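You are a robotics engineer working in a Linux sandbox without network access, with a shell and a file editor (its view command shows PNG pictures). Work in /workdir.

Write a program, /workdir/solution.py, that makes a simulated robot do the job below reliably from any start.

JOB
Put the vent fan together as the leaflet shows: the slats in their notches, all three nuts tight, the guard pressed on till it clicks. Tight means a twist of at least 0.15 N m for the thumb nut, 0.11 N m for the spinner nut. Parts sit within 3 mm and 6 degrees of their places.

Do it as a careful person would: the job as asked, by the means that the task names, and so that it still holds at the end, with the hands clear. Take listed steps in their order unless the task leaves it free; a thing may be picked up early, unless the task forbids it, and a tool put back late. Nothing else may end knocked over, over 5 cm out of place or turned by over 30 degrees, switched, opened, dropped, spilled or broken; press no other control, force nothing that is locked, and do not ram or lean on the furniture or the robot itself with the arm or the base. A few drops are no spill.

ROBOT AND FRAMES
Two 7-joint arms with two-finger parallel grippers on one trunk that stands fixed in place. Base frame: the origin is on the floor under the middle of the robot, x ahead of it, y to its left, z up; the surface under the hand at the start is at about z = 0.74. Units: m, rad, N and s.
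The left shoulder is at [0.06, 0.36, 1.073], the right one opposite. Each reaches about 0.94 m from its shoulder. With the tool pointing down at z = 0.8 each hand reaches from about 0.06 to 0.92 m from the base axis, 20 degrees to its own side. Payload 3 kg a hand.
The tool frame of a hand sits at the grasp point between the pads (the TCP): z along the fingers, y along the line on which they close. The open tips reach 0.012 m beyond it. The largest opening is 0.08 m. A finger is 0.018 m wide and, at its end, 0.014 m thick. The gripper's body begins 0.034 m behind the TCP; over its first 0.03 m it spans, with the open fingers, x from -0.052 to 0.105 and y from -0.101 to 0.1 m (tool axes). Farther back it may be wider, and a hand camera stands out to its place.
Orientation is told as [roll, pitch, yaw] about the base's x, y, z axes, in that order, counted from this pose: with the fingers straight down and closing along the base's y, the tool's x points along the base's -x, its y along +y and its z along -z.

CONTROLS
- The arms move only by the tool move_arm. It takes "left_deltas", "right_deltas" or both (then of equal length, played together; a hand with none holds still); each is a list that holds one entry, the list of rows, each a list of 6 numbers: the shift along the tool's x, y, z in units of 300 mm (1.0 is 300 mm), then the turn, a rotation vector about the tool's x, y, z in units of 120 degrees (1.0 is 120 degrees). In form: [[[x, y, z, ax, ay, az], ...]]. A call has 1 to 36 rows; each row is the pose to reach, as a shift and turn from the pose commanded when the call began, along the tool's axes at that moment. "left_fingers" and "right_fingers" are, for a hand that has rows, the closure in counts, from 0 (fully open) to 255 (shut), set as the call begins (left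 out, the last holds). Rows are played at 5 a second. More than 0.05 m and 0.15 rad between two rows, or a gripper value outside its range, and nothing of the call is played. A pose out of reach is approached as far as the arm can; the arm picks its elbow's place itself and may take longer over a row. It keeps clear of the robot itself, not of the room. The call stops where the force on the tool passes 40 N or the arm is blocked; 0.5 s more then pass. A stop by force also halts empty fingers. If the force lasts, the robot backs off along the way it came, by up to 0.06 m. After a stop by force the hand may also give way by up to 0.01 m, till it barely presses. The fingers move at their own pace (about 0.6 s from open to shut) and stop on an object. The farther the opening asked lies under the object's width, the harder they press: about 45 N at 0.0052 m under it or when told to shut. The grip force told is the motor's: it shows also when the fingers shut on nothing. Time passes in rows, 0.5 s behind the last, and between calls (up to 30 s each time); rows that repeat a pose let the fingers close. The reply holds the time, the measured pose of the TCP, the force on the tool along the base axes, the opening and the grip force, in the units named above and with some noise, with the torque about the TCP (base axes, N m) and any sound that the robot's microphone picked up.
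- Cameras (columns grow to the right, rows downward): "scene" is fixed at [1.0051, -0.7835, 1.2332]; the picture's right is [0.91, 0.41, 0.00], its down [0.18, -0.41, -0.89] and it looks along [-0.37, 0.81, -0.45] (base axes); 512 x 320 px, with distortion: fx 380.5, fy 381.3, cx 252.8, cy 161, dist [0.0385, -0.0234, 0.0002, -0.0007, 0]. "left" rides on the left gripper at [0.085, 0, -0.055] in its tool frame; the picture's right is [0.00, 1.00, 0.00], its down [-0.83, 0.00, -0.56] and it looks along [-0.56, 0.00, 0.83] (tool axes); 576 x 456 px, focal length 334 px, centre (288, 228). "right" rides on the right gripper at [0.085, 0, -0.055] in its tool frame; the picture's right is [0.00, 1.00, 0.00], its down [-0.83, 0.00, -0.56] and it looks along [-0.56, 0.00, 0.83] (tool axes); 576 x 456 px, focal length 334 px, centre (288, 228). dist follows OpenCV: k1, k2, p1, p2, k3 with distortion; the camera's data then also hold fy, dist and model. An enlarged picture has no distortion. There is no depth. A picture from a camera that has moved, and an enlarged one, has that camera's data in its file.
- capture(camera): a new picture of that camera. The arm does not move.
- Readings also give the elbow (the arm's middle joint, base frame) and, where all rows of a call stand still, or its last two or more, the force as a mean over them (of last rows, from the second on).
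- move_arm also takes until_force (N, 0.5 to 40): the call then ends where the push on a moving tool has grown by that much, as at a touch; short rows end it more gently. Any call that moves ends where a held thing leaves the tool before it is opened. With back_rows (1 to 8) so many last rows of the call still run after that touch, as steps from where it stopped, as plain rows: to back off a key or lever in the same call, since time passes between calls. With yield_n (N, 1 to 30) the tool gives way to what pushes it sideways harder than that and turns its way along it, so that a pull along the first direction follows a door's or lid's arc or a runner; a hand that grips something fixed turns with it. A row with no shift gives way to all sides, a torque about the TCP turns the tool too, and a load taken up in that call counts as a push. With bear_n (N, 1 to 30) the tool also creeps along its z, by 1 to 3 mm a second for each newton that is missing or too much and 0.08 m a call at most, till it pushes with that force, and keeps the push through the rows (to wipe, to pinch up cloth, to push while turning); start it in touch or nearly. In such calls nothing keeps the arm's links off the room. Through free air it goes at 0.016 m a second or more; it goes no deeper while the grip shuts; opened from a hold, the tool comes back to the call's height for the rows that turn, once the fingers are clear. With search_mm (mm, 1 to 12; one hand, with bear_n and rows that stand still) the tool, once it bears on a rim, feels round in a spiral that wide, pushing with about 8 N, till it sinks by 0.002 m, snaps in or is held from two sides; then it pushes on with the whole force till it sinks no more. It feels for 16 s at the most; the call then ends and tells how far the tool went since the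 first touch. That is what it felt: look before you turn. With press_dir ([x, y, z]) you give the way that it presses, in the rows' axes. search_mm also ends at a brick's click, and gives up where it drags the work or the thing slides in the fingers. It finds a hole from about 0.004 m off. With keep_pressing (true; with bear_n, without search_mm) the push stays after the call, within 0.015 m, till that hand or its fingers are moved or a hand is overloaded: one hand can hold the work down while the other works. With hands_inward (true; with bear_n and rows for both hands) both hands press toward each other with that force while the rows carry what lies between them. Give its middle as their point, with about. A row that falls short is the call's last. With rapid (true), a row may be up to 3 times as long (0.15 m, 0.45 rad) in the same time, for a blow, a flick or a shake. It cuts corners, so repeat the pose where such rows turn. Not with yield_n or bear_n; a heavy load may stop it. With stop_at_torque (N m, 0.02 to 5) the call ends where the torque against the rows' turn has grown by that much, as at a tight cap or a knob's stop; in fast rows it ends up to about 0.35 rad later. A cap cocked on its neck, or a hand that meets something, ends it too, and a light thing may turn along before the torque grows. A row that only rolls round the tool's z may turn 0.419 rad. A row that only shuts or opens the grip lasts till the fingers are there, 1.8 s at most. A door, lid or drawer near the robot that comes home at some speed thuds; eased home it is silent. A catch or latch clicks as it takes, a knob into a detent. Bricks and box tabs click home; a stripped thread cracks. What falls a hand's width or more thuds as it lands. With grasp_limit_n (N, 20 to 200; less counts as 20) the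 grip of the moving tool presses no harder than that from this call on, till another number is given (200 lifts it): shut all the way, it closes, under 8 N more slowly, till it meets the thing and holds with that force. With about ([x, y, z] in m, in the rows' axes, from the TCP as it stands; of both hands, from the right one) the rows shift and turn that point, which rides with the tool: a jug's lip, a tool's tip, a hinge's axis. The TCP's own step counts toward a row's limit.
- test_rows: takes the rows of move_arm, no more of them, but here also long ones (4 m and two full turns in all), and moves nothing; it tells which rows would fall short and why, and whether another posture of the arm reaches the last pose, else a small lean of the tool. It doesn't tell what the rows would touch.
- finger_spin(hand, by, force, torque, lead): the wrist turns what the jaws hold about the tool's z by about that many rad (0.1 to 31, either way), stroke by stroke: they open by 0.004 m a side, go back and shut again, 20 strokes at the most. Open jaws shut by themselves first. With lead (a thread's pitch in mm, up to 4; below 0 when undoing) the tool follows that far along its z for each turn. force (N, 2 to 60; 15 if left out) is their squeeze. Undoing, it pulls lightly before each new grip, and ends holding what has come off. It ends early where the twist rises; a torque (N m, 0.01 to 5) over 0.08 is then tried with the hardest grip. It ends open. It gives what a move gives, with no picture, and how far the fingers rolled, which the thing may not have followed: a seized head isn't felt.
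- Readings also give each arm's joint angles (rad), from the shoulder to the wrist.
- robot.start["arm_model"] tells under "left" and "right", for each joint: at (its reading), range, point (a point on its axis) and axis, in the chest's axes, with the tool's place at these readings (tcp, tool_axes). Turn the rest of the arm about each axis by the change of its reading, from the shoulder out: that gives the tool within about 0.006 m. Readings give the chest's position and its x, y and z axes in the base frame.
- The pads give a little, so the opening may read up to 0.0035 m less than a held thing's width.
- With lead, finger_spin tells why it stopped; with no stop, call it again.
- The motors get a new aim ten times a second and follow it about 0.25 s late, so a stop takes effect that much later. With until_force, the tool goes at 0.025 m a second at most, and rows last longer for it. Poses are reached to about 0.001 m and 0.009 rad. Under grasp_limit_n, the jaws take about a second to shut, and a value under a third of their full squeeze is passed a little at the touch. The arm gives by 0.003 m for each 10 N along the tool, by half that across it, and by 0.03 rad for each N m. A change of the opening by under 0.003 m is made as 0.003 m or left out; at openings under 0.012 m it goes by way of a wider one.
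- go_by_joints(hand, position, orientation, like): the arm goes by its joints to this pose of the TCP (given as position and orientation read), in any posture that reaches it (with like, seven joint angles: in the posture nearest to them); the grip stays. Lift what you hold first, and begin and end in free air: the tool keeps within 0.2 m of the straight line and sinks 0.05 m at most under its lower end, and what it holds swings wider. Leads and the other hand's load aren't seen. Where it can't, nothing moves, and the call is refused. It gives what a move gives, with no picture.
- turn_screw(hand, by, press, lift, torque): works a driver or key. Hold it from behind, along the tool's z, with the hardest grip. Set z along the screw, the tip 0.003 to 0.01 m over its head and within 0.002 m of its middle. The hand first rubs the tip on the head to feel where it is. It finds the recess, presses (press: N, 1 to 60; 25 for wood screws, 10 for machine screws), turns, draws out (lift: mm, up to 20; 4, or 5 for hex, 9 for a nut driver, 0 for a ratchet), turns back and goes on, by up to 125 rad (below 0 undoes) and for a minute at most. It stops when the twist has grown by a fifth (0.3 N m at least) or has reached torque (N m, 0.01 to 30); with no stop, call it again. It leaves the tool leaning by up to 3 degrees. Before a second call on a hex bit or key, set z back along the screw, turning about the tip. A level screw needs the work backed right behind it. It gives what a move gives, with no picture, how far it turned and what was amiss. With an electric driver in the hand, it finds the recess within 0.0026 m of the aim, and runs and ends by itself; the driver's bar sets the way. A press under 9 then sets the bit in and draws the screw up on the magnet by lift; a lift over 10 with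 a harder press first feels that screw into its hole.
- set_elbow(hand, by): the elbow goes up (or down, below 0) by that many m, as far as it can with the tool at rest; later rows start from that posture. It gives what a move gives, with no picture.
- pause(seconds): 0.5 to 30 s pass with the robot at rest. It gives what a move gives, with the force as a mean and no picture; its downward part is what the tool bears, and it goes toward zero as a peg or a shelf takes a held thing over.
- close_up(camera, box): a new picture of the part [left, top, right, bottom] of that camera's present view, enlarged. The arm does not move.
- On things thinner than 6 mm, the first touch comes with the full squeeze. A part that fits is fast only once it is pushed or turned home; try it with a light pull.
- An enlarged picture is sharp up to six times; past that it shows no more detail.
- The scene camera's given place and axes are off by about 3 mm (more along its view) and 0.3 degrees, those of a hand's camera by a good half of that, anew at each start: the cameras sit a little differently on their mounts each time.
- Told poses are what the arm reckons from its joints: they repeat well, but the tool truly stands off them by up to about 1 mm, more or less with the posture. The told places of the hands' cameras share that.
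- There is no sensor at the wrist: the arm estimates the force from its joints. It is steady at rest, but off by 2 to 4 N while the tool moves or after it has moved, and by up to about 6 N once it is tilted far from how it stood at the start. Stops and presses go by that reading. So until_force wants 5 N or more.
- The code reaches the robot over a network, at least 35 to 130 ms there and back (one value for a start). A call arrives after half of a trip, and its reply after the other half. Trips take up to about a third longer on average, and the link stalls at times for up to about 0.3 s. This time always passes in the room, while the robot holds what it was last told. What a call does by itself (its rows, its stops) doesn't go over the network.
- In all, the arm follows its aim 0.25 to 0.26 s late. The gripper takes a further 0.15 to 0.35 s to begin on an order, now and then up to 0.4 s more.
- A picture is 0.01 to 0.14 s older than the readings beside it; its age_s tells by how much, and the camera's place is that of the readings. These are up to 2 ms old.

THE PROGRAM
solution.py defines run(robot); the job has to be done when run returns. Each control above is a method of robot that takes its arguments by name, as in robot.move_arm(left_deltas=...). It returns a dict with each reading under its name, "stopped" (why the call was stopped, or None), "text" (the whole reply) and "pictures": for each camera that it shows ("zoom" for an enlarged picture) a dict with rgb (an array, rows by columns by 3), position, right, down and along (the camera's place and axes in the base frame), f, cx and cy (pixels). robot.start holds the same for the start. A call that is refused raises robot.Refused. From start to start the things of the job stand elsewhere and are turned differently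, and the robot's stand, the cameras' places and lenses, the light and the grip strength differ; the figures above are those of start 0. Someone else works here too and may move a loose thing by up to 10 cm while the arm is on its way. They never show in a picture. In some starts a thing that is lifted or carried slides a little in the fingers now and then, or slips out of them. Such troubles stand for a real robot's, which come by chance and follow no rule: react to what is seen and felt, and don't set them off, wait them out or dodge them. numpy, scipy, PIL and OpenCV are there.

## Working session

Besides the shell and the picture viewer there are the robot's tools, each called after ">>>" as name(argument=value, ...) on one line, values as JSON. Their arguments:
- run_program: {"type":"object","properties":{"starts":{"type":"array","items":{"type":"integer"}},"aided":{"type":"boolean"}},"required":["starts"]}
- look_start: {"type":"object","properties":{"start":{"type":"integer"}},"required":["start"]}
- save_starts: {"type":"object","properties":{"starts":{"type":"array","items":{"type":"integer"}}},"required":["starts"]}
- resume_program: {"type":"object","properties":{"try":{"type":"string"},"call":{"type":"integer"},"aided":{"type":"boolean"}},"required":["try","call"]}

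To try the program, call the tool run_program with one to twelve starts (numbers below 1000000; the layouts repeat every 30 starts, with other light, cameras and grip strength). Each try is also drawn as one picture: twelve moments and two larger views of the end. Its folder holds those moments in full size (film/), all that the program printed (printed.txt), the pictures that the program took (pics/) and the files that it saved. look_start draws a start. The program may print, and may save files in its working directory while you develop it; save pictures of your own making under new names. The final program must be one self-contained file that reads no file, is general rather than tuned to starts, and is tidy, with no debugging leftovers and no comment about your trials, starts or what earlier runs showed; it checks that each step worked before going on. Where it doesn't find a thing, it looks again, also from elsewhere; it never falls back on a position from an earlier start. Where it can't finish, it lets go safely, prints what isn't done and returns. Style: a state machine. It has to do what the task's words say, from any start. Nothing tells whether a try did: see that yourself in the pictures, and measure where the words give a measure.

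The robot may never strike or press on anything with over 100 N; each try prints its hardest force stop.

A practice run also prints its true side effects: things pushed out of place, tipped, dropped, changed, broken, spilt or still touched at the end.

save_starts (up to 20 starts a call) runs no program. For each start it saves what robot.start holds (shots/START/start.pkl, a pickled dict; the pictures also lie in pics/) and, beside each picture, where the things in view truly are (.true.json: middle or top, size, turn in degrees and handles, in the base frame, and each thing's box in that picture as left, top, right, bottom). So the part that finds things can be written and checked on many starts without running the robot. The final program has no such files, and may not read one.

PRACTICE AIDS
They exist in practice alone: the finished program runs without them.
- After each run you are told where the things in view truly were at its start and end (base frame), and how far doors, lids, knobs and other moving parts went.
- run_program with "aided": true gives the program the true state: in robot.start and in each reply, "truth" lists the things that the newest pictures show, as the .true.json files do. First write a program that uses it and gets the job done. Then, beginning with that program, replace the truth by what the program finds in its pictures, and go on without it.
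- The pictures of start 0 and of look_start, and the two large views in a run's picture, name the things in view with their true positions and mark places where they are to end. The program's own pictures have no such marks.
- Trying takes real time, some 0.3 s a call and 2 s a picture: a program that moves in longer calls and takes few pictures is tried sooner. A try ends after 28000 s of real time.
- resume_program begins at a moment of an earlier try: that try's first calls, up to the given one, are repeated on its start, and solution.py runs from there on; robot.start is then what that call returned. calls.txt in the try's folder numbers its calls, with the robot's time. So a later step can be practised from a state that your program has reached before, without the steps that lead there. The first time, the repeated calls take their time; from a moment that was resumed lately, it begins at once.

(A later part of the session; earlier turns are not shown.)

View /workdir/pics/a.png

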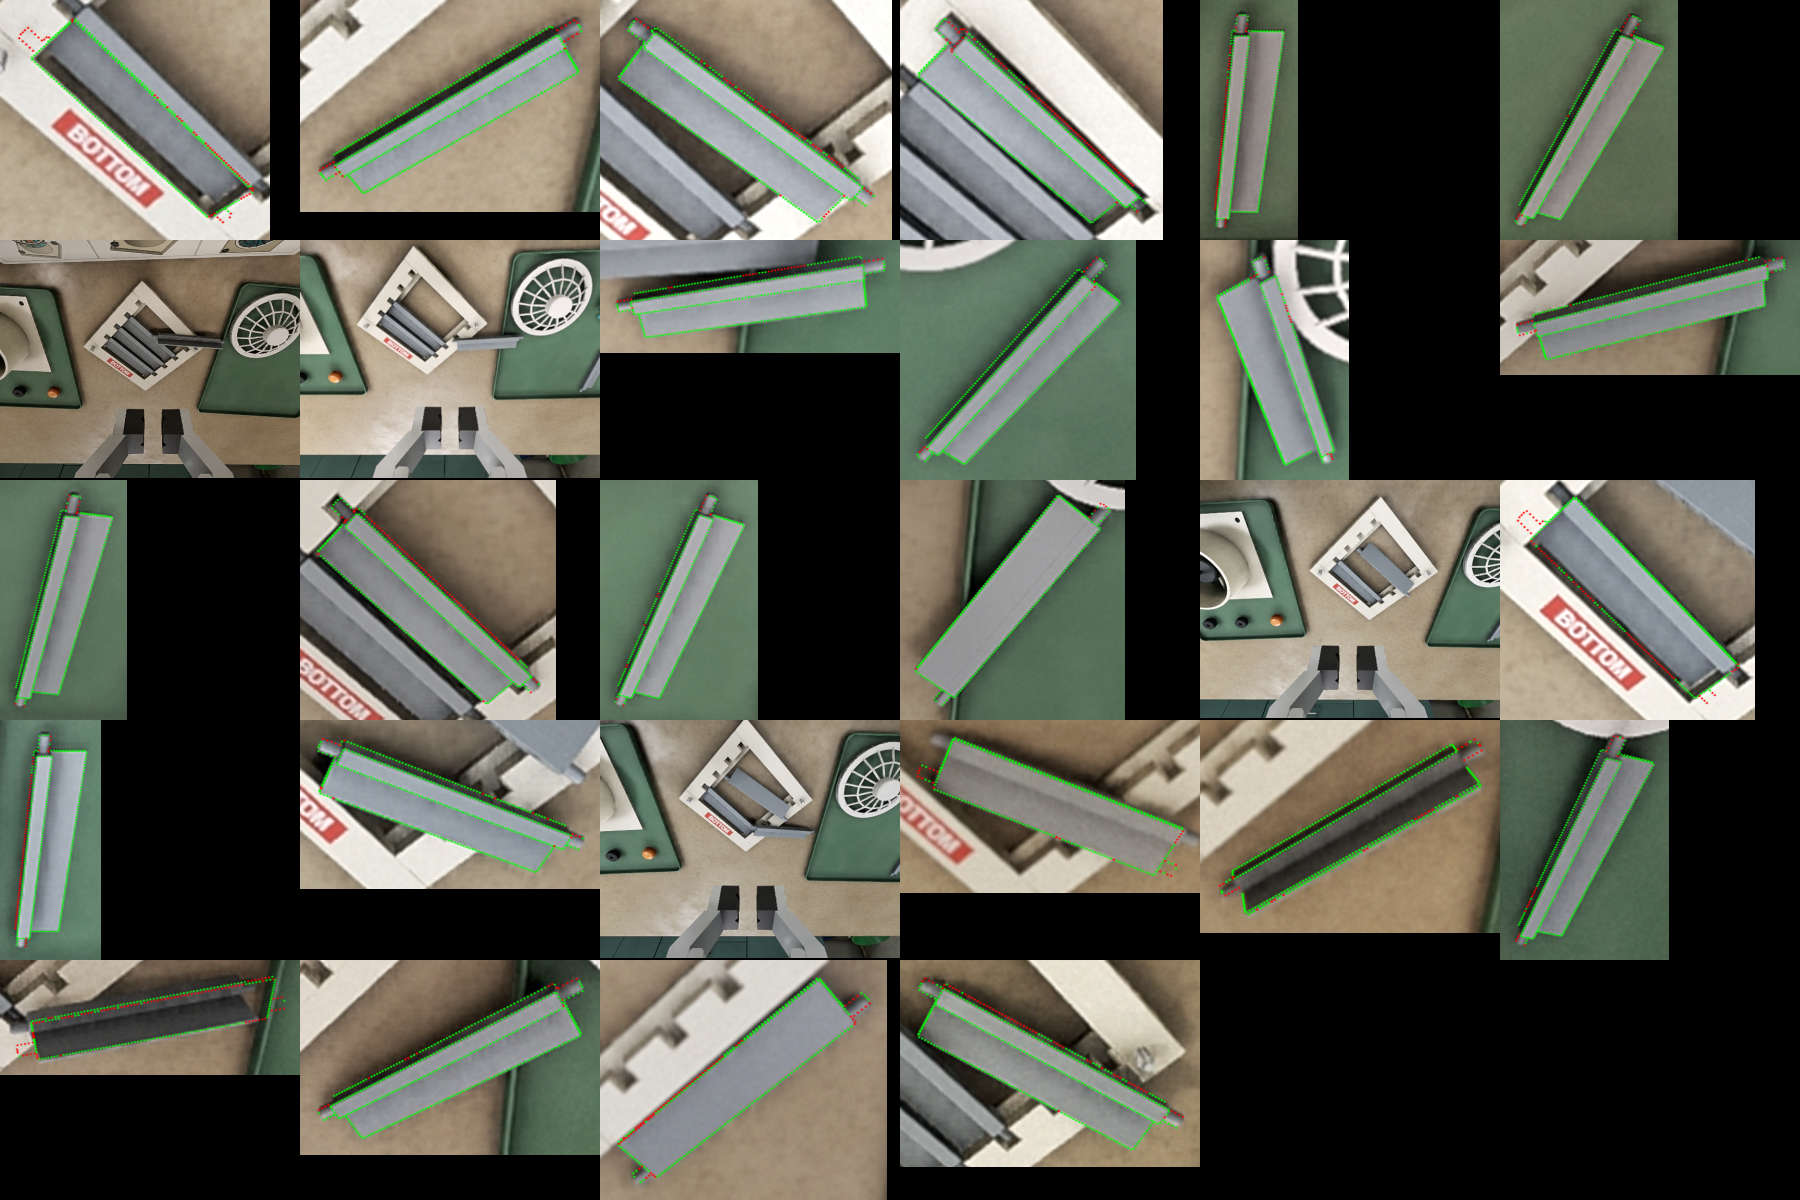

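```bash
cd /workdir && ls && wc -l src/* && cat build.sh && cat src/p1_geometry.py src/p2_shapes.py
```

```text
__pycache__
build.sh
dev
mont.py
pics
runs
shots
solution.py
src
src_v1
src_v2
src_v3
start0
  181 src/p1_geometry.py
  159 src/p2_shapes.py
  278 src/p3_vision.py
  143 src/p4_arm.py
  281 src/p5_bench.py
  368 src/p6_job.py
 1410 total
#!/bin/bash
# build.sh final | dev [extra.py]
cd /workdir
if [ "$1" = final ]; then cat src/p[0-9]*.py > solution.py; else cat src/p[0-9]*.py $2 dev/hook.py > solution.py; fi
python -m py_compile solution.py && wc -l solution.py
from collections import Counter
from contextlib import suppress
from dataclasses import dataclass

import cv2
import numpy as np
from scipy.spatial.transform import Rotation

MM = 0.001
DEG = np.pi / 180


# ---------------------------------------------------------------- geometry

def unit(vector):
    return vector / np.linalg.norm(vector)


def pose_of(place=(0, 0, 0), axes=np.eye(3)):
    pose = np.eye(4)
    pose[:3, :3], pose[:3, 3] = axes, place
    return pose


def spin(vector):
    return Rotation.from_rotvec(vector).as_matrix()


def upright(x, y, z, yaw=0.0):
    return pose_of((x, y, z), spin([0, 0, yaw]))


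def raised(pose, rise):
    return pose_of((0, 0, rise)) @ pose


def at_height(pose, z):
    return raised(pose, z - pose[2, 3])


def carry(pose, points):
    return np.asarray(points, float) @ pose[:3, :3].T + pose[:3, 3]


def shifted(pose, x=0.0, y=0.0, z=0.0):
    """The pose moved along its own axes."""
    return pose @ pose_of((x, y, z))


def inverse(pose):
    return np.linalg.inv(pose)


def angles_of(pose):
    return Rotation.from_matrix(pose[:3, :3]).as_euler("xyz")


def posed(place, angles):
    return pose_of(place, Rotation.from_euler("xyz", angles).as_matrix())


def unrolled(pose):
    """The pose turned about its x axis till its y axis is level."""
    return posed(pose[:3, 3], angles_of(pose) * (0, 1, 1))


def yaw_of(pose):
    return np.arctan2(pose[1, 0], pose[0, 0])


def tilt_of(pose):
    return np.arccos(np.clip(pose[2, 2], -1, 1))


def levelled(pose):
    return upright(*pose[:3, 3], yaw_of(pose))


def wrap(angle, period=2 * np.pi):
    return (angle + period / 2) % period - period / 2


def apart(one, other):
    """The level distance between two poses."""
    return np.linalg.norm(one[:2, 3] - other[:2, 3])


def step_between(one, other):
    """The shift and the rotation vector that lead from one pose to another, in the first one's axes."""
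    step = inverse(one) @ other
    return np.r_[step[:3, 3], Rotation.from_matrix(step[:3, :3]).as_rotvec()]


def gap(one, other):
    """The distance and the angle between two poses."""
    return np.linalg.norm(step_between(one, other).reshape(2, 3), axis=1)


def ring(radius, z, count=12):
    turn = np.linspace(0, 2 * np.pi, count, endpoint=False)
    return np.c_[radius * np.cos(turn), radius * np.sin(turn), np.full(count, z)]


class Shape:
    """A thing's model, given in mm: its sharp edges, its solid bodies and some coloured spots.

    period is the turn after which it looks the same (0 for a round thing).
    """

    def __init__(self, spacing, period=2 * np.pi):
        self.spacing, self.period = spacing, period
        self.points, self.tangents, self.walls = np.zeros((0, 3)), np.zeros((0, 3)), np.zeros(0)
        self.rods, self.boxes, self.tubes, self.spots = [], [], [], []

    def _add(self, points, tangents, wall=0):
        self.points = np.vstack([self.points, points * MM])
        self.tangents = np.vstack([self.tangents, np.broadcast_to(tangents, points.shape)])
        self.walls = np.r_[self.walls, np.full(len(points), wall * MM)]

    def line(self, start, end, wall=0):
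        """wall is the height of an upright face below the line that looks to its right."""
        start, end = np.array(start, float), np.array(end, float)
        length = np.linalg.norm(end - start)
        count = max(2, round(length / self.spacing))
        self._add(start + np.outer((np.arange(count) + 0.5) / count, end - start), (end - start) / length, wall)

    def rectangle(self, x0, x1, y0, y1, z, wall=0):
        corners = [(x0, y0, z), (x1, y0, z), (x1, y1, z), (x0, y1, z)]
        for i in range(4):
            self.line(corners[i - 1], corners[i], wall)

    def circle(self, radius, z, x=0.0, y=0.0):
        spokes = ring(1, 0, max(16, round(2 * np.pi * radius / self.spacing)))
        self._add(radius * spokes + (x, y, z), np.cross((0, 0, 1), spokes))

    def rod(self, radius, start, end):
        """A cylinder, seen by its two flanks."""
        count = round(np.linalg.norm(np.subtract(end, start)) / self.spacing)
        self.rods.append((radius * MM, np.linspace(start, end, count) * MM))

    def box(self, x0, x1, y0, y1, z0, z1):
        self.boxes.append(np.sort([[x0, y0, z0], [x1, y1, z1]], axis=0) * MM)

    def tube(self, outer, z0, z1, inner=0.0, x=0.0, y=0.0):
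        self.tubes.append(np.array([outer, inner, z0, z1, x, y]) * MM)

    def paint(self, colour, points):
        self.spots.append((colour, np.array(points, float) * MM))

    def outline(self, eye):
        """Points on the edges as the eye sees them, and the edges' directions there.

        A wall that is seen nearly edge-on shows its foot, not its top.
        """
        rays = eye - self.points
        breadth = self.walls * (np.cross(self.tangents, (0, 0, 1)) * rays).sum(1) / np.linalg.norm(rays, axis=1)
        sunk = np.outer(self.walls * (breadth > 0) * (breadth < 3.5 * MM), (0, 0, 1))
        points, tangents = [self.points - sunk], [self.tangents]
        for radius, axis in self.rods:
            along = unit(axis[-1] - axis[0])
            for side in (-1, 1):
                points.append(axis + side * radius * unit(np.cross(along, eye - axis[0])))
                tangents.append(np.tile(along, (len(axis), 1)))
        return np.vstack(points), np.vstack(tangents)

    def hides(self, eye, points, grow):
        """Which of the points the bodies, grown by a margin, hide from the eye (all in the thing's axes)."""
        rays = points - eye
        rays[np.abs(rays) < 1e-9] = 1e-9
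        hidden = np.zeros(len(points), bool)
        for low, high in self.boxes:
            ends = np.sort([(low - grow - eye) / rays, (high + grow - eye) / rays], axis=0)
            hidden |= np.maximum(ends[0].max(1), 0) < np.minimum(ends[1].min(1), 1)
        for outer, inner, z0, z1, x, y in self.tubes:
            ends = np.sort([(z0 - grow - eye[2]) / rays[:, 2], (z1 + grow - eye[2]) / rays[:, 2]], axis=0)
            first, last = np.maximum(ends[0], 0), np.minimum(ends[1], 1)
            start, flat = eye[:2] - (x, y), rays[:, :2]
            nearest = np.clip(-(flat @ start) / (flat ** 2).sum(1), first, last)
            reach = [np.linalg.norm(start + flat * t[:, None], axis=1) for t in (nearest, first, last)]
            hidden |= (first < last) & (reach[0] < outer + grow) & (np.maximum(*reach[1:]) > inner - grow)
        return hidden


# ---------------------------------------------------------------- the things
# A part's origin is the middle of its underside. A hand's axes are the base's when it points down at yaw 0.

TABLE, TRAY_FLOOR, TRAY_RIM = 0.74, 0.744, 0.754
LEAFLET_SLOPE = 1.75

# In the frame's axes, in mm: the notches' x, the studs' x and -y, and the heights at which the parts sit.
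NOTCHES = (32, 4, -24, -52)
STUD = 66
SLAT_SEAT, HOUSING_SEAT, NUT_SEAT, WHEEL_SEAT, SPINNER_SEAT, GUARD_SEAT = 6, 16, 20, 56, 78, 74


def finger_shape(opening):
    shape = Shape(0.5)
    for side in (-1, 1):
        pad = side * opening / MM / 2
        shape.box(-9, 9, pad, pad + side * 14, -9, 6)
        shape.box(-10.5, 10.5, pad + side * 8, pad + side * 22, 4, 14)
        shape.box(-11, 11, pad + side * 10, pad + side * 28, 14, 40)
    return shape


def pad_shape():
    """The edges of the fully open fingers' pads."""
    shape = Shape(0.5)
    for side in (-1, 1):
        for x, z in ((-8.8, -8.77), (-8.8, 6.12), (8.8, 6.14)):
            shape.line((x, side * 42, z), (x, side * 47.5, z))
        shape.line((-8.8, side * 49.44, -7), (-8.8, side * 49.44, 5))
    return shape


def frame_shape():
    """x points to the label."""
    shape = Shape(2.0)
    shape.rectangle(-80, 80, -80, 80, 16, wall=16)
    shape.rectangle(63.7, 75.5, -30, 30, 16.35)
    for side in (-1, 1):
        shape.line((side * 58.5, -54, 16), (side * 58.5, 54, 16))
        for x in NOTCHES:
            shape.line((x + 6, side * 56, 16), (x + 22, side * 56, 16))
            shape.line((x - 3, side * 65.3, 16), (x + 3, side * 65.3, 16))
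        shape.box(side * 58.5, side * 80, -80, 80, 0, 16)
        shape.box(-80, 80, side * 65.5, side * 80, 0, 16)
        shape.tube(2.5, 16, 30, x=side * STUD, y=-side * STUD)
    shape.paint("white", [(x, y, 16) for x in (-70, -35, 0, 35) for y in (-73, 73)] + [(-70, 0, 16)])
    shape.paint("red", [(x, y, 16) for x in (66, 70, 73) for y in (-27, -15, 0, 15, 27)])
    return shape


def stud_shape():
    """A stud above the housing's plate."""
    shape = Shape(0.4, 0)
    shape.rod(2.45, (0, 0, 2.5), (0, 0, 8.9))
    return shape


def slat_shape():
    """x runs along the ridge, y to the flap's free edge."""
    shape = Shape(1.5)
    shape.rectangle(-55, 55, -3.8, 3.8, 9)
    shape.line((-55, 22.2, 1.5), (55, 22.2, 1.5))
    for side in (-1, 1):
        shape.line((side * 55, 6, 1.5), (side * 55, 22, 1.5))
        shape.line((side * 55, 6, 0), (side * 55, 22, 0))
    shape.box(-55, 55, -3.8, 3.8, 0, 9)
    shape.box(-55, 55, 0, 22, 0, 1.5)
    shape.box(-64, 64, -2.7, 2.7, 2, 7)
    shape.paint("grey", [(x, y, z) for x in (-48, -24, 0, 24, 48) for y, z in ((0, 9), (17, 1.5))])
    return shape


def tube_shape(lift, period=0):
    """The housing's tube on its plate."""
    shape = Shape(2.0, period)
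    shape.circle(55.5, lift + 66)
    shape.circle(52, lift + 66)
    shape.tube(55.5, lift, lift + 66, inner=52)
    shape.paint("white", ring(70, lift + 4, 8))
    return shape


def housing_shape():
    """Without its holes, which alone tell its corners apart."""
    shape = tube_shape(0, np.pi / 2)
    shape.rectangle(-77.1, 77.1, -77.1, 77.1, 4, wall=4)
    shape.circle(19.1, 40.5)
    shape.circle(2, 72)
    shape.box(-77, 77, -77, 77, 0, 4)
    shape.tube(21, 0, 39)
    shape.tube(3, 0, 71)
    return shape


def holes_shape():
    shape = Shape(1.0, np.pi)
    for side in (-1, 1):
        shape.circle(3.75, 4, x=side * STUD, y=-side * STUD)
    return shape


def base_shape():
    """What shows of the frame under the housing's plate and the thumb nuts."""
    shape = Shape(2.0, np.pi / 2)
    shape.rectangle(-80, 80, -80, 80, 16, wall=16)
    shape.box(-77, 77, -77, 77, 0, 20)
    for side in (-1, 1):
        shape.tube(12, 20, 37, x=side * STUD, y=-side * STUD)
    return shape


def nut_shape():
    shape = Shape(1.0, 0)
    shape.circle(11.4, 16.7)
    shape.circle(3.4, 17)
    shape.circle(11.4, 5)
    shape.tube(11.4, 5, 16.7)
    shape.paint("black", ring(7, 16.7, 8))
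    return shape


def wheel_shape():
    shape = Shape(1.5, 0)
    shape.circle(15.85, 21.6)
    shape.circle(3.55, 21.3)
    shape.tube(15.8, 0, 21.3)
    shape.tube(48, 0, 14)
    shape.paint("teal", ring(10, 21.6, 8))
    return shape


def spinner_shape():
    shape = Shape(1.0, 0)
    shape.circle(10, 16.8)
    shape.circle(11.7, 13)
    shape.circle(11.6, 2)
    shape.tube(11.6, 2, 13)
    shape.tube(10, 0, 16.8)
    shape.paint("orange", ring(7, 16.8, 8))
    return shape


def guard_shape(lift):
    shape = Shape(2.0, 0)
    for radius, z in ((60, 11.3), (50.7, 11.3), (15.9, 41.6), (60, 0)):
        shape.circle(radius, lift + z)
    shape.tube(60, lift, lift + 11.3, inner=56)
    shape.tube(15.9, lift + 28, lift + 41.6)
    shape.paint("white", ring(55, lift + 11.3))
    shape.paint("white", ring(9, lift + 41.6, 6))
    return shape


PADS, FRAME, BARE_STUD, SLAT = pad_shape(), frame_shape(), stud_shape(), slat_shape()
HOUSING, HOLES, NUT, WHEEL = housing_shape(), holes_shape(), nut_shape(), wheel_shape()
SPINNER, GUARD = spinner_shape(), guard_shape(0)
BASE, TUBE, CAPPED = base_shape(), tube_shape(HOUSING_SEAT), guard_shape(GUARD_SEAT)
```

```bash
cd /workdir && cat src/p3_vision.py src/p4_arm.py
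```

```text
# ---------------------------------------------------------------- seeing

ALONG = unit(np.array([85.0, 0.0, -125.0]))
MOUNT = pose_of((-0.085, 0.0, 0.055), np.c_[(0, 1, 0), np.cross(ALONG, (0, 1, 0)), ALONG])
TRAY_GREEN = np.array([68.7, 85.0, 71.3])
CHROMA_GAIN = 2.0
FAINTEST_EDGE, FAINTEST_PAINT = 0.012, 0.2
CELL = 2 * MM
DIRECTIONS = 12
ASKEW = (0.01, 0.01, 0.01, 0.3, 0.3, 0.1)


def ramp(value, none, full):
    return np.clip((value - none) / (full - none), 0, 1)


class View:
    """A hand camera's picture with the poses of hand and camera; balance holds the gains that undo its colour cast."""

    def __init__(self, picture, place, opening, mount, balance):
        told = np.c_[picture["right"], picture["down"], picture["along"]]
        self.hand = pose_of(place, Rotation.from_matrix(told @ MOUNT[:3, :3].T).as_matrix())
        self.camera = self.hand @ mount
        self.focal, self.centre = picture["f"], np.array([picture["cx"], picture["cy"]]) - 0.5
        self.rgb = np.asarray(picture["rgb"])[..., :3]
        self.fingers = finger_shape(opening)
        self.colours = self.colour_maps(np.float32(np.minimum(self.rgb * balance, 255)))
        light = self.rgb.astype(np.float32)
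        grey = light.mean(2, keepdims=True)
        self.tones = cv2.GaussianBlur(grey + CHROMA_GAIN * cv2.GaussianBlur(light - grey, (0, 0), 0.7), (0, 0), 0.7)

    def project(self, points):
        local = carry(inverse(self.camera), points)
        depth = np.maximum(local[..., 2:], 1e-3)
        return self.focal * local[..., :2] / depth + self.centre, depth[..., 0]

    def contains(self, pixels, border=3):
        return ((pixels > border) & (pixels < np.array(self.rgb.shape[1::-1]) - 1 - border)).all(-1)

    def sees(self, points, others=()):
        """Which points lie in the picture, clear of the fingers and of other (shape, pose) pairs."""
        seen = self.contains(self.project(points)[0])
        for shape, pose in [(self.fingers, self.hand), *others]:
            back = inverse(pose)
            seen &= ~shape.hides(carry(back, self.camera[:3, 3]), carry(back, points), 0.7 * MM)
        return seen

    @staticmethod
    def sample(image, pixels):
        pixels = pixels.astype(np.float32)
        return cv2.remap(image, pixels[..., 0], pixels[..., 1], cv2.INTER_LINEAR, borderMode=cv2.BORDER_REPLICATE)

    @staticmethod
    def colour_maps(rgb):
        """How well each pixel has each colour, from 0 to 1."""
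        red, green, blue = np.moveaxis(cv2.GaussianBlur(rgb, (0, 0), 0.7), 2, 0)
        light = (red + green + blue) / 3 + 10
        warmth, tint = (red - blue) / light / 0.03, (green - (red + blue) / 2) / light / 0.03
        neutral = ramp(np.abs(tint), 3.5, 2)
        return {"green": ramp(tint, 2.5, 4.5) * ramp(warmth, -11, -7),
                "teal": ramp(tint, 1.5, 3) * ramp(warmth, -4, -7),
                "orange": ramp(tint, -5, -3) * ramp(warmth, 12, 16),
                "red": ramp(tint, -1.5, -4),
                "grey": neutral * ramp(warmth, 1.2, -0.6) * ramp(light, 60, 90) * ramp(light, 258, 240),
                "white": neutral * ramp(warmth, 10, 6) * ramp(light, 100, 150),
                "black": neutral * ramp(light, 160, 120)}

    def painted(self, shape, pose, others=()):
        """How well the thing's coloured spots are borne out; those out of sight don't count."""
        match = 1.0
        for colour, spots in shape.spots:
            points = carry(pose, spots)
            seen = self.sees(points, others) & ~shape.hides(carry(inverse(pose), self.camera[:3, 3]), spots, -1 * MM)
            if seen.any():
                match = min(match, self.sample(self.colours[colour], self.project(points[seen])[0][None]).mean())
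        return match

    def flatten(self, image, xs, ys, z):
        """The image as a map of the level plane at height z, and where it covers that plane."""
        pixels = self.project(np.stack(np.broadcast_arrays(xs[:, None], ys[None], z), -1))[0]
        return self.sample(image, pixels), self.contains(pixels)

    def edge_maps(self, xs, ys, z):
        """For each direction, how clearly an edge runs across it on the level plane at height z."""
        tones, covered = self.flatten(self.tones, xs, ys, z)
        along_x, along_y = np.gradient(cv2.GaussianBlur(tones, (0, 0), 0.6), axis=(0, 1))
        doubled = ((along_x + 1j * along_y) ** 2).mean(2)
        strength = covered * ramp(np.sqrt(np.abs(doubled)) / (tones.mean(2) + 25), 0.008, 0.04)
        doubled /= np.abs(doubled) + 1e-6
        turns = np.exp(-2j * np.pi * np.arange(DIRECTIONS) / DIRECTIONS)
        return [cv2.dilate(np.float32(strength * ramp((doubled * turn).real, 0.4, 0.9)), None) for turn in turns]

    def edges(self, shape, pose, reach, others=()):
        """Looks across each visible model edge, up to reach (m) either way, for the picture's edge."""
        eye = carry(inverse(pose), self.camera[:3, 3])
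        outline, tangents = shape.outline(eye)
        points = carry(pose, outline)
        keep = self.sees(points, others) & ~shape.hides(eye, outline, -0.15 * MM)
        if not keep.any():
            return None
        points = points[keep]
        pixels, depth = self.project(points)
        along = self.project(points + 1e-4 * tangents[keep] @ pose[:3, :3].T)[0] - pixels
        along /= np.linalg.norm(along, axis=1, keepdims=True) + 1e-12
        across = along[:, ::-1] * (-1, 1)
        scale = self.focal / depth
        span = np.maximum(reach * scale, 2.0)
        steps = np.arange(-np.ceil(span.max()) - 1.5, np.ceil(span.max()) + 1.6, 0.5)
        lines = pixels[:, None] + steps[None, :, None] * across[:, None]
        width = np.clip(0.3 * shape.spacing * MM * scale, 0.7, 3.0)[:, None, None] * along[:, None]
        profile = sum(self.sample(self.tones, lines + side * width) for side in (-1, 0, 1)) / 3
        slope = np.linalg.norm(profile[:, 2:] - profile[:, :-2], axis=2) / np.sqrt(3)
        before, here, after, steps = slope[:, :-2], slope[:, 1:-1], slope[:, 2:], steps[2:-2]
        contrast = here / (profile[:, 2:-2].mean(2) + 25)
        peaks = (here >= before) & (here > after) & (contrast > FAINTEST_EDGE) & (np.abs(steps) <= span[:, None])
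        merit = peaks * np.sqrt(np.minimum(contrast, 0.25)) * np.exp(-(steps / span[:, None]) ** 2)
        rows, best = np.arange(len(points)), merit.argmax(1)
        before, here, after = before[rows, best], here[rows, best], after[rows, best]
        offset = steps[best] + 0.25 * (after - before) / np.maximum(2 * here - before - after, 1e-6)
        weight = peaks[rows, best] * np.minimum(contrast[rows, best] / 0.06, 1.0)
        weight = weight / (1 + (offset / np.maximum(0.35 * span, 0.8)) ** 2)
        # How the offset, in pixels, changes as the point moves.
        local = np.c_[across, -(across * (pixels - self.centre)).sum(1) / self.focal] * scale[:, None]
        return {"points": points, "tangents": tangents[keep], "offset": offset, "weight": weight, "scale": scale,
                "found": peaks[rows, best], "gain": local @ self.camera[:3, :3].T}


def fit(shape, guess, views, spread, reach=3 * MM, others=(), prior=None):
    """Moves a pose till the model's edges lie on the pictures' edges.

    spread gives how far the pose may lie off the prior: shifts along and turns about the base's axes.
    Returns the pose and its support: the share of the model's visible edges that the pictures bear out,
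    as the geometric mean over those along its x and those along its y.
    """
    pose, prior = guess.copy(), guess if prior is None else prior
    stiffness = 1 / np.square(spread)
    for span in np.r_[np.geomspace(reach, 0.4 * MM, 7), [0.4 * MM] * 2]:
        error = np.r_[prior[:3, 3] - pose[:3, 3], Rotation.from_matrix(prior[:3, :3] @ pose[:3, :3].T).as_rotvec()]
        normal, pull, hits, ways = np.diag(stiffness), stiffness * error, [], []
        for view in views:
            edges = view.edges(shape, pose, span, others)
            if edges is None:
                continue
            rows = np.c_[edges["gain"], np.cross(edges["points"] - pose[:3, 3], edges["gain"])]
            weight = edges["weight"] / (1 + (0.25 * MM * edges["scale"]) ** 2)
            normal = normal + rows.T @ (rows * weight[:, None])
            pull = pull + rows.T @ (weight * edges["offset"])
            hits.extend(edges["found"] & (np.abs(edges["offset"]) < np.maximum(0.35 * MM * edges["scale"], 0.8)))
            ways.extend(edges["tangents"][:, :2] ** 2 + 0.02)
        if len(hits) < 12:
            return guess, 0.0
        step = np.linalg.solve(normal, pull)
        pose = pose_of(pose[:3, 3] + step[:3], spin(step[3:]) @ pose[:3, :3])
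    return pose, np.sqrt(np.prod(np.dot(hits, ways) / np.sum(ways, axis=0)))


def best_fit(shape, guesses, views, spread, **options):
    """The best of the fits from several guesses; a very good one ends the search."""
    best = guesses[0], 0.0
    for guess in guesses:
        if best[1] < 0.85:
            best = max(best, fit(shape, guess, views, spread, **options), key=lambda pair: pair[1])
    return best


def candidates(shape, view, centre, radius, floor, count):
    """Rough poses of an upright thing about a place, the likeliest first."""
    extent = np.linalg.norm(np.vstack([shape.points, *(spots for _, spots in shape.spots)])[:, :2], axis=1).max()
    margin, size = int(extent / CELL) + 2, 2 * int(radius / CELL) + 1
    axis = (np.arange(2 * (size + 2 * margin)) / 2 - size // 2 - margin) * CELL
    xs, ys = centre[0] + axis, centre[1] + axis
    chosen = np.linspace(0, len(shape.points) - 1, 70).astype(int)
    points, tangents = shape.points[chosen], shape.tangents[chosen]
    heights = np.round(points[:, 2] / MM)
    edges = {z: [m[::2, ::2].copy() for m in view.edge_maps(xs, ys, floor + z * MM)] for z in set(heights)}
    paints = [np.multiply(*view.flatten(view.colours[colour], xs[::2], ys[::2], floor + spots[:, 2].mean()))
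              for colour, spots in shape.spots]

    def mean_at(maps, places):
        cells = np.round(places[:, :2] / CELL).astype(int) + margin
        return sum(m[i:i + size, j:j + size] for m, (i, j) in zip(maps, cells)) / len(cells)

    best, best_yaw = np.zeros((size, size), np.float32), np.zeros((size, size))
    for yaw in np.arange(0, max(shape.period, 1e-6), 1.5 * CELL / extent):
        turn = upright(0, 0, 0, yaw)
        across = np.arctan2(tangents[:, 1], tangents[:, 0]) + yaw + np.pi / 2
        bins = np.round(across / np.pi * DIRECTIONS).astype(int) % DIRECTIONS
        score = mean_at([edges[z][b] for z, b in zip(heights, bins)], carry(turn, points))
        for paint, (_, spots) in zip(paints, shape.spots):
            score *= 0.2 + 0.8 * np.minimum(mean_at([paint] * len(spots), carry(turn, spots)) / 0.7, 1)
        best_yaw[score > best] = yaw
        best = np.maximum(best, score)
    poses = []
    while len(poses) < count and best.max() > 0.25:
        i, j = np.unravel_index(best.argmax(), best.shape)
        poses.append(upright(xs[2 * (i + margin)], ys[2 * (j + margin)], floor, best_yaw[i, j]))
        best[max(i - 3, 0):i + 4, max(j - 3, 0):j + 4] = 0
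    return poses


def lying(shape, rise=0.1 * MM):
    """The spread for fit of a thing that lies level."""
    return 0.01, 0.01, rise, 1e-6, 1e-6, 0.1 if shape.period else 1e-6


def best_of(shape, views, fits, least, spacing):
    """Those (pose, support) pairs that have the thing's colours and no better one beside them, the best first."""
    found = []
    for pose, support in sorted(fits, key=lambda pair: -pair[1]):
        if support > least and all(gap(pose, other)[0] > spacing for other, _ in found):
            if max(view.painted(shape, pose) for view in views) > FAINTEST_PAINT:
                found.append((pose, support))
    return found


def find(shape, view, centre, radius, floor, count=4):
    """The upright things of this shape about a place, as (pose, support), the best borne out first."""
    fits = [fit(shape, guess, [view], lying(shape)) for guess in candidates(shape, view, centre, radius, floor, count)]
    return best_of(shape, [view], fits, 0.5, 20 * MM)


def find_askew(shape, views, centre, radius, floors):
    """Like find, for things that may be tilted and lie at any of these heights; it takes views from two places."""
    leans = [pose_of(axes=spin(turn)) for turn in np.r_[[(0, 0, 0)], ring(12 * DEG, 0, 4)]]
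    guesses = [guess for floor in floors for view in views for guess in candidates(shape, view, centre, radius, floor, 3)]
    rough = [fit(shape, guess, views, ASKEW, 5 * MM) for guess in guesses]
    fits = [fit(shape, pose @ lean, views, ASKEW, 5 * MM) for pose, _ in best_of(shape, views, rough, 0.2, 5 * MM)[:8]
            for lean in leans]
    return best_of(shape, views, rough + fits, 0.6, 15 * MM)


def find_tray(view):
    """The corners of the green tray nearest the middle of the view, or None."""
    xs, ys = np.arange(0.3, 1.0, CELL), view.hand[1, 3] + np.arange(-0.4, 0.4, CELL)
    green = np.multiply(*view.flatten(view.colours["green"], xs, ys, TRAY_RIM)) > 0.5
    patches = cv2.morphologyEx(np.uint8(green), cv2.MORPH_OPEN, np.ones((2, 2)))
    outlines = [cv2.convexHull(c) for c in cv2.findContours(patches, cv2.RETR_EXTERNAL, cv2.CHAIN_APPROX_SIMPLE)[0]]
    largest = max(outlines, key=cv2.contourArea, default=None)
    if largest is None or not 0.055 < cv2.contourArea(largest) * CELL ** 2 < 0.095:
        return None
    return cv2.boxPoints(cv2.minAreaRect(largest))[:, ::-1] * CELL + (xs[0], ys[0])


def find_balance(view, corners):
    """The gains for red, green and blue that give the tray its own colour."""
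    xs, ys = np.linspace(corners.min(0), corners.max(0), 60).T
    green = np.multiply(*view.flatten(view.colours["green"], xs, ys, TRAY_FLOOR)) > 0.5
    gains = TRAY_GREEN / view.flatten(view.rgb, xs, ys, TRAY_FLOOR)[0][green].mean(0)
    return gains / gains.min()


def find_leaflet(views, limit):
    """A pose on the leaflet's foot, facing forward: the foremost long white edge behind a limit; or None."""
    xs, ys = np.arange(0.25, limit + 0.05, MM), np.arange(-0.45, 0.45, MM)
    edges = np.max([view.edge_maps(xs, ys, TABLE)[0] * view.flatten(view.colours["white"], xs - 3 * MM, ys, TABLE)[0]
                    for view in views], axis=0)
    edges[xs > limit] = 0
    slants = np.arange(-0.15, 0.15, 0.005)
    lengths = np.array([View.sample(edges, np.stack(np.broadcast_arrays(
        np.arange(len(ys)), np.arange(len(xs))[:, None] - slant * ys / MM), -1)).sum(1) * MM for slant in slants])
    long = np.flatnonzero(lengths.max(0) > 0.22)
    if not len(long):
        return None
    lengths[:, :max(long[-1] - 8, 0)] = 0
    slant, row = np.unravel_index(lengths.argmax(), lengths.shape)
    return upright(xs[row], 0, TABLE, slants[slant])


def find_mount(view):
    """How the camera sits on the hand, from where it sees the fully open fingers; and the support."""
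    view.fingers = Shape(1)
    shifts = [MOUNT[:3, :3] @ (0, down, along) for down in (-2, 0, 2) for along in (-7, -3.5, 0, 3.5, 7)]
    fits = [fit(PADS, view.hand @ pose_of(shift * MM), [view], [3 * MM] * 3 + [0.0025] * 3, prior=view.hand)
            for shift in shifts]
    hand, support = max(fits, key=lambda pair: pair[1])
    return inverse(hand) @ view.camera, support


# ---------------------------------------------------------------- the arms

FLIP = np.array([-1.0, 1.0, -1.0])
WIDEST = 0.08
TRAVEL = 0.89


class Setback(Exception):
    """A step didn't work out."""


class Link:
    """The robot, its latest readings and what it has heard."""

    def __init__(self, robot):
        self.robot, self.reply, self.sounds = robot, robot.start, []

    def call(self, control, **arguments):
        try:
            self.reply = getattr(self.robot, control)(**arguments)
        except self.robot.Refused as refusal:
            raise Setback(f"{control} was refused: {refusal}") from refusal
        self.sounds += [line for line in self.reply["text"].splitlines() if line.startswith("heard")]
        return self.reply

    def heard(self, *words):
        return any(word in sound for sound in self.sounds for word in words)


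class Arm:
    """One arm with its gripper and camera.

    Rows count from the commanded pose, which the arm misses by a little each time. So that pose is kept
    as the aim, and is drawn toward the readings only slowly.
    """

    def __init__(self, link, side):
        self.link, self.side = link, side
        self.sign = 1 if side == "left" else -1
        self.shoulder = np.array([0.06, self.sign * 0.36, 1.073])
        self.mount, self.balance = MOUNT, np.ones(3)
        self.aim, self.trust = self.pose, 1

    def reading(self, name):
        return self.link.reply[f"{self.side}_{name}"]

    @property
    def pose(self):
        return posed(self.reading("position"), self.reading("orientation"))

    @property
    def opening(self):
        return self.reading("opening")

    def wrist(self, pose):
        """How far the wrist is turned from the middle of its range at this pose."""
        x, y, _ = pose[:3, 3] - self.shoulder
        return wrap(yaw_of(pose) - np.arctan2(y, x) + self.sign * 45 * DEG)

    def slack(self, pose):
        """How far inside the arm's reach a pose lies; the wrist's range counts 0.1 m a radian."""
        reach = 0.81 - np.linalg.norm(pose[:2, 3] - self.shoulder[:2])
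        return min(reach, 0.1 * (155 * DEG - abs(self.wrist(pose))))

    def line(self, start, end, stride):
        """Poses along the straight way, turning the way that the wrist can."""
        first, last = (np.r_[pose[:3, 3], angles_of(pose)] for pose in (start, end))
        change = last - first
        change[5] = self.wrist(end) - self.wrist(start) + wrap(change[5] - self.wrist(end) + self.wrist(start))
        count = int(max(np.linalg.norm(change[:3]) / stride, np.linalg.norm(change[3:]) / 0.13)) + 1
        steps = first + np.outer(np.arange(1, count + 1) / count, change)
        return [posed(step[:3], step[3:]) for step in steps]

    def send(self, rows, opening=None, **options):
        """Plays rows of shift (m) and turn (rad) in the hand's axes; tells why the call was stopped, if it was."""
        rows = np.array(rows, float)
        options[f"{self.side}_deltas"] = [(rows * np.r_[FLIP / 0.3, FLIP / (120 * DEG)]).tolist()]
        if opening is not None:
            options[f"{self.side}_fingers"] = round(255 * (1 - opening / WIDEST))
        stopped = self.link.call("move_arm", **options)["stopped"]
        self.aim = self.aim @ pose_of(rows[-1, :3], spin(rows[-1, 3:]))
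        if stopped and ("until_force" not in options or "held thing" in stopped):
            self.aim, self.trust = self.pose, 1
            raise Setback(f"the {self.side} arm was stopped: {stopped}")
        return stopped

    def play(self, poses, opening=None, **options):
        return self.send([step_between(self.aim, pose) for pose in poses], opening, **options)

    def follow(self, poses, opening=None):
        """Goes through the poses, where nothing should be in the way."""
        for i in range(0, len(poses), 20):
            part = poses[i:i + 20]
            self.play(part + part[-1:], opening)
            distance, turn = gap(self.pose, self.aim)
            self.trust = 1 if distance > 2.5 * MM or turn > 1.2 * DEG else min(self.trust + 1, 8)
            step = step_between(self.aim, self.pose) / self.trust
            self.aim = self.aim @ pose_of(step[:3], spin(step[3:]))
            if distance > 12 * MM or turn > 4 * DEG:
                raise Setback(f"the {self.side} arm fell short")

    def go(self, *targets, opening=None, stride=0.035):
        ends = [self.aim, *targets]
        self.follow([pose for start, end in zip(ends, targets) for pose in self.line(start, end, stride)], opening)

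    def travel(self, target, opening=None):
        """Goes up, across and down."""
        corners = [at_height(pose, TRAVEL) for pose in (self.aim, target) if pose[2, 3] < TRAVEL - 5 * MM]
        self.go(*corners, target, opening=opening)

    def lower(self, target):
        """Goes gently to a pose nearby and stops at a touch; gives the height by which it fell short."""
        start = self.aim
        if self.play(self.line(start, target, max(4 * MM, gap(start, target)[0] / 30)), until_force=7):
            self.aim = min(self.line(start, target, 0.2 * MM), key=lambda pose: gap(pose, self.pose)[0])
        return self.pose[2, 3] - target[2, 3]

    def rise(self, height):
        self.play(self.line(self.aim, raised(self.aim, height), 0.015))

    def fingers(self, opening):
        self.send([np.zeros(6)], opening)

    def roll(self, angle, sink=0.0, press=0.0):
        """Turns the hand about its own axis, anticlockwise from above; it sinks on the way, and by press at once."""
        count = int(abs(angle) / 0.39) + 1
        shares = np.r_[np.zeros(2 * (press > 0)), np.arange(1, count + 1) / count]
        self.send(np.outer(shares, (0, 0, -sink, 0, 0, angle)) - (0, 0, press, 0, 0, 0))

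    def unwind(self):
        """Goes back to the plain posture, in free air, if the shoulder's joints have turned against each other."""
        joints = self.reading("joint angles")
        if abs(joints[2]) > 0.8:
            with suppress(Setback):
                self.link.call("go_by_joints", hand=self.side, like=[joints[0] + joints[2], 0, 0, *joints[3:]],
                               position=self.reading("position"), orientation=self.reading("orientation"))
            self.aim, self.trust = self.pose, 1

    def look(self):
        picture = self.link.robot.capture(camera=self.side)["pictures"][self.side]
        return View(picture, self.reading("position"), self.opening, self.mount, self.balance)
```

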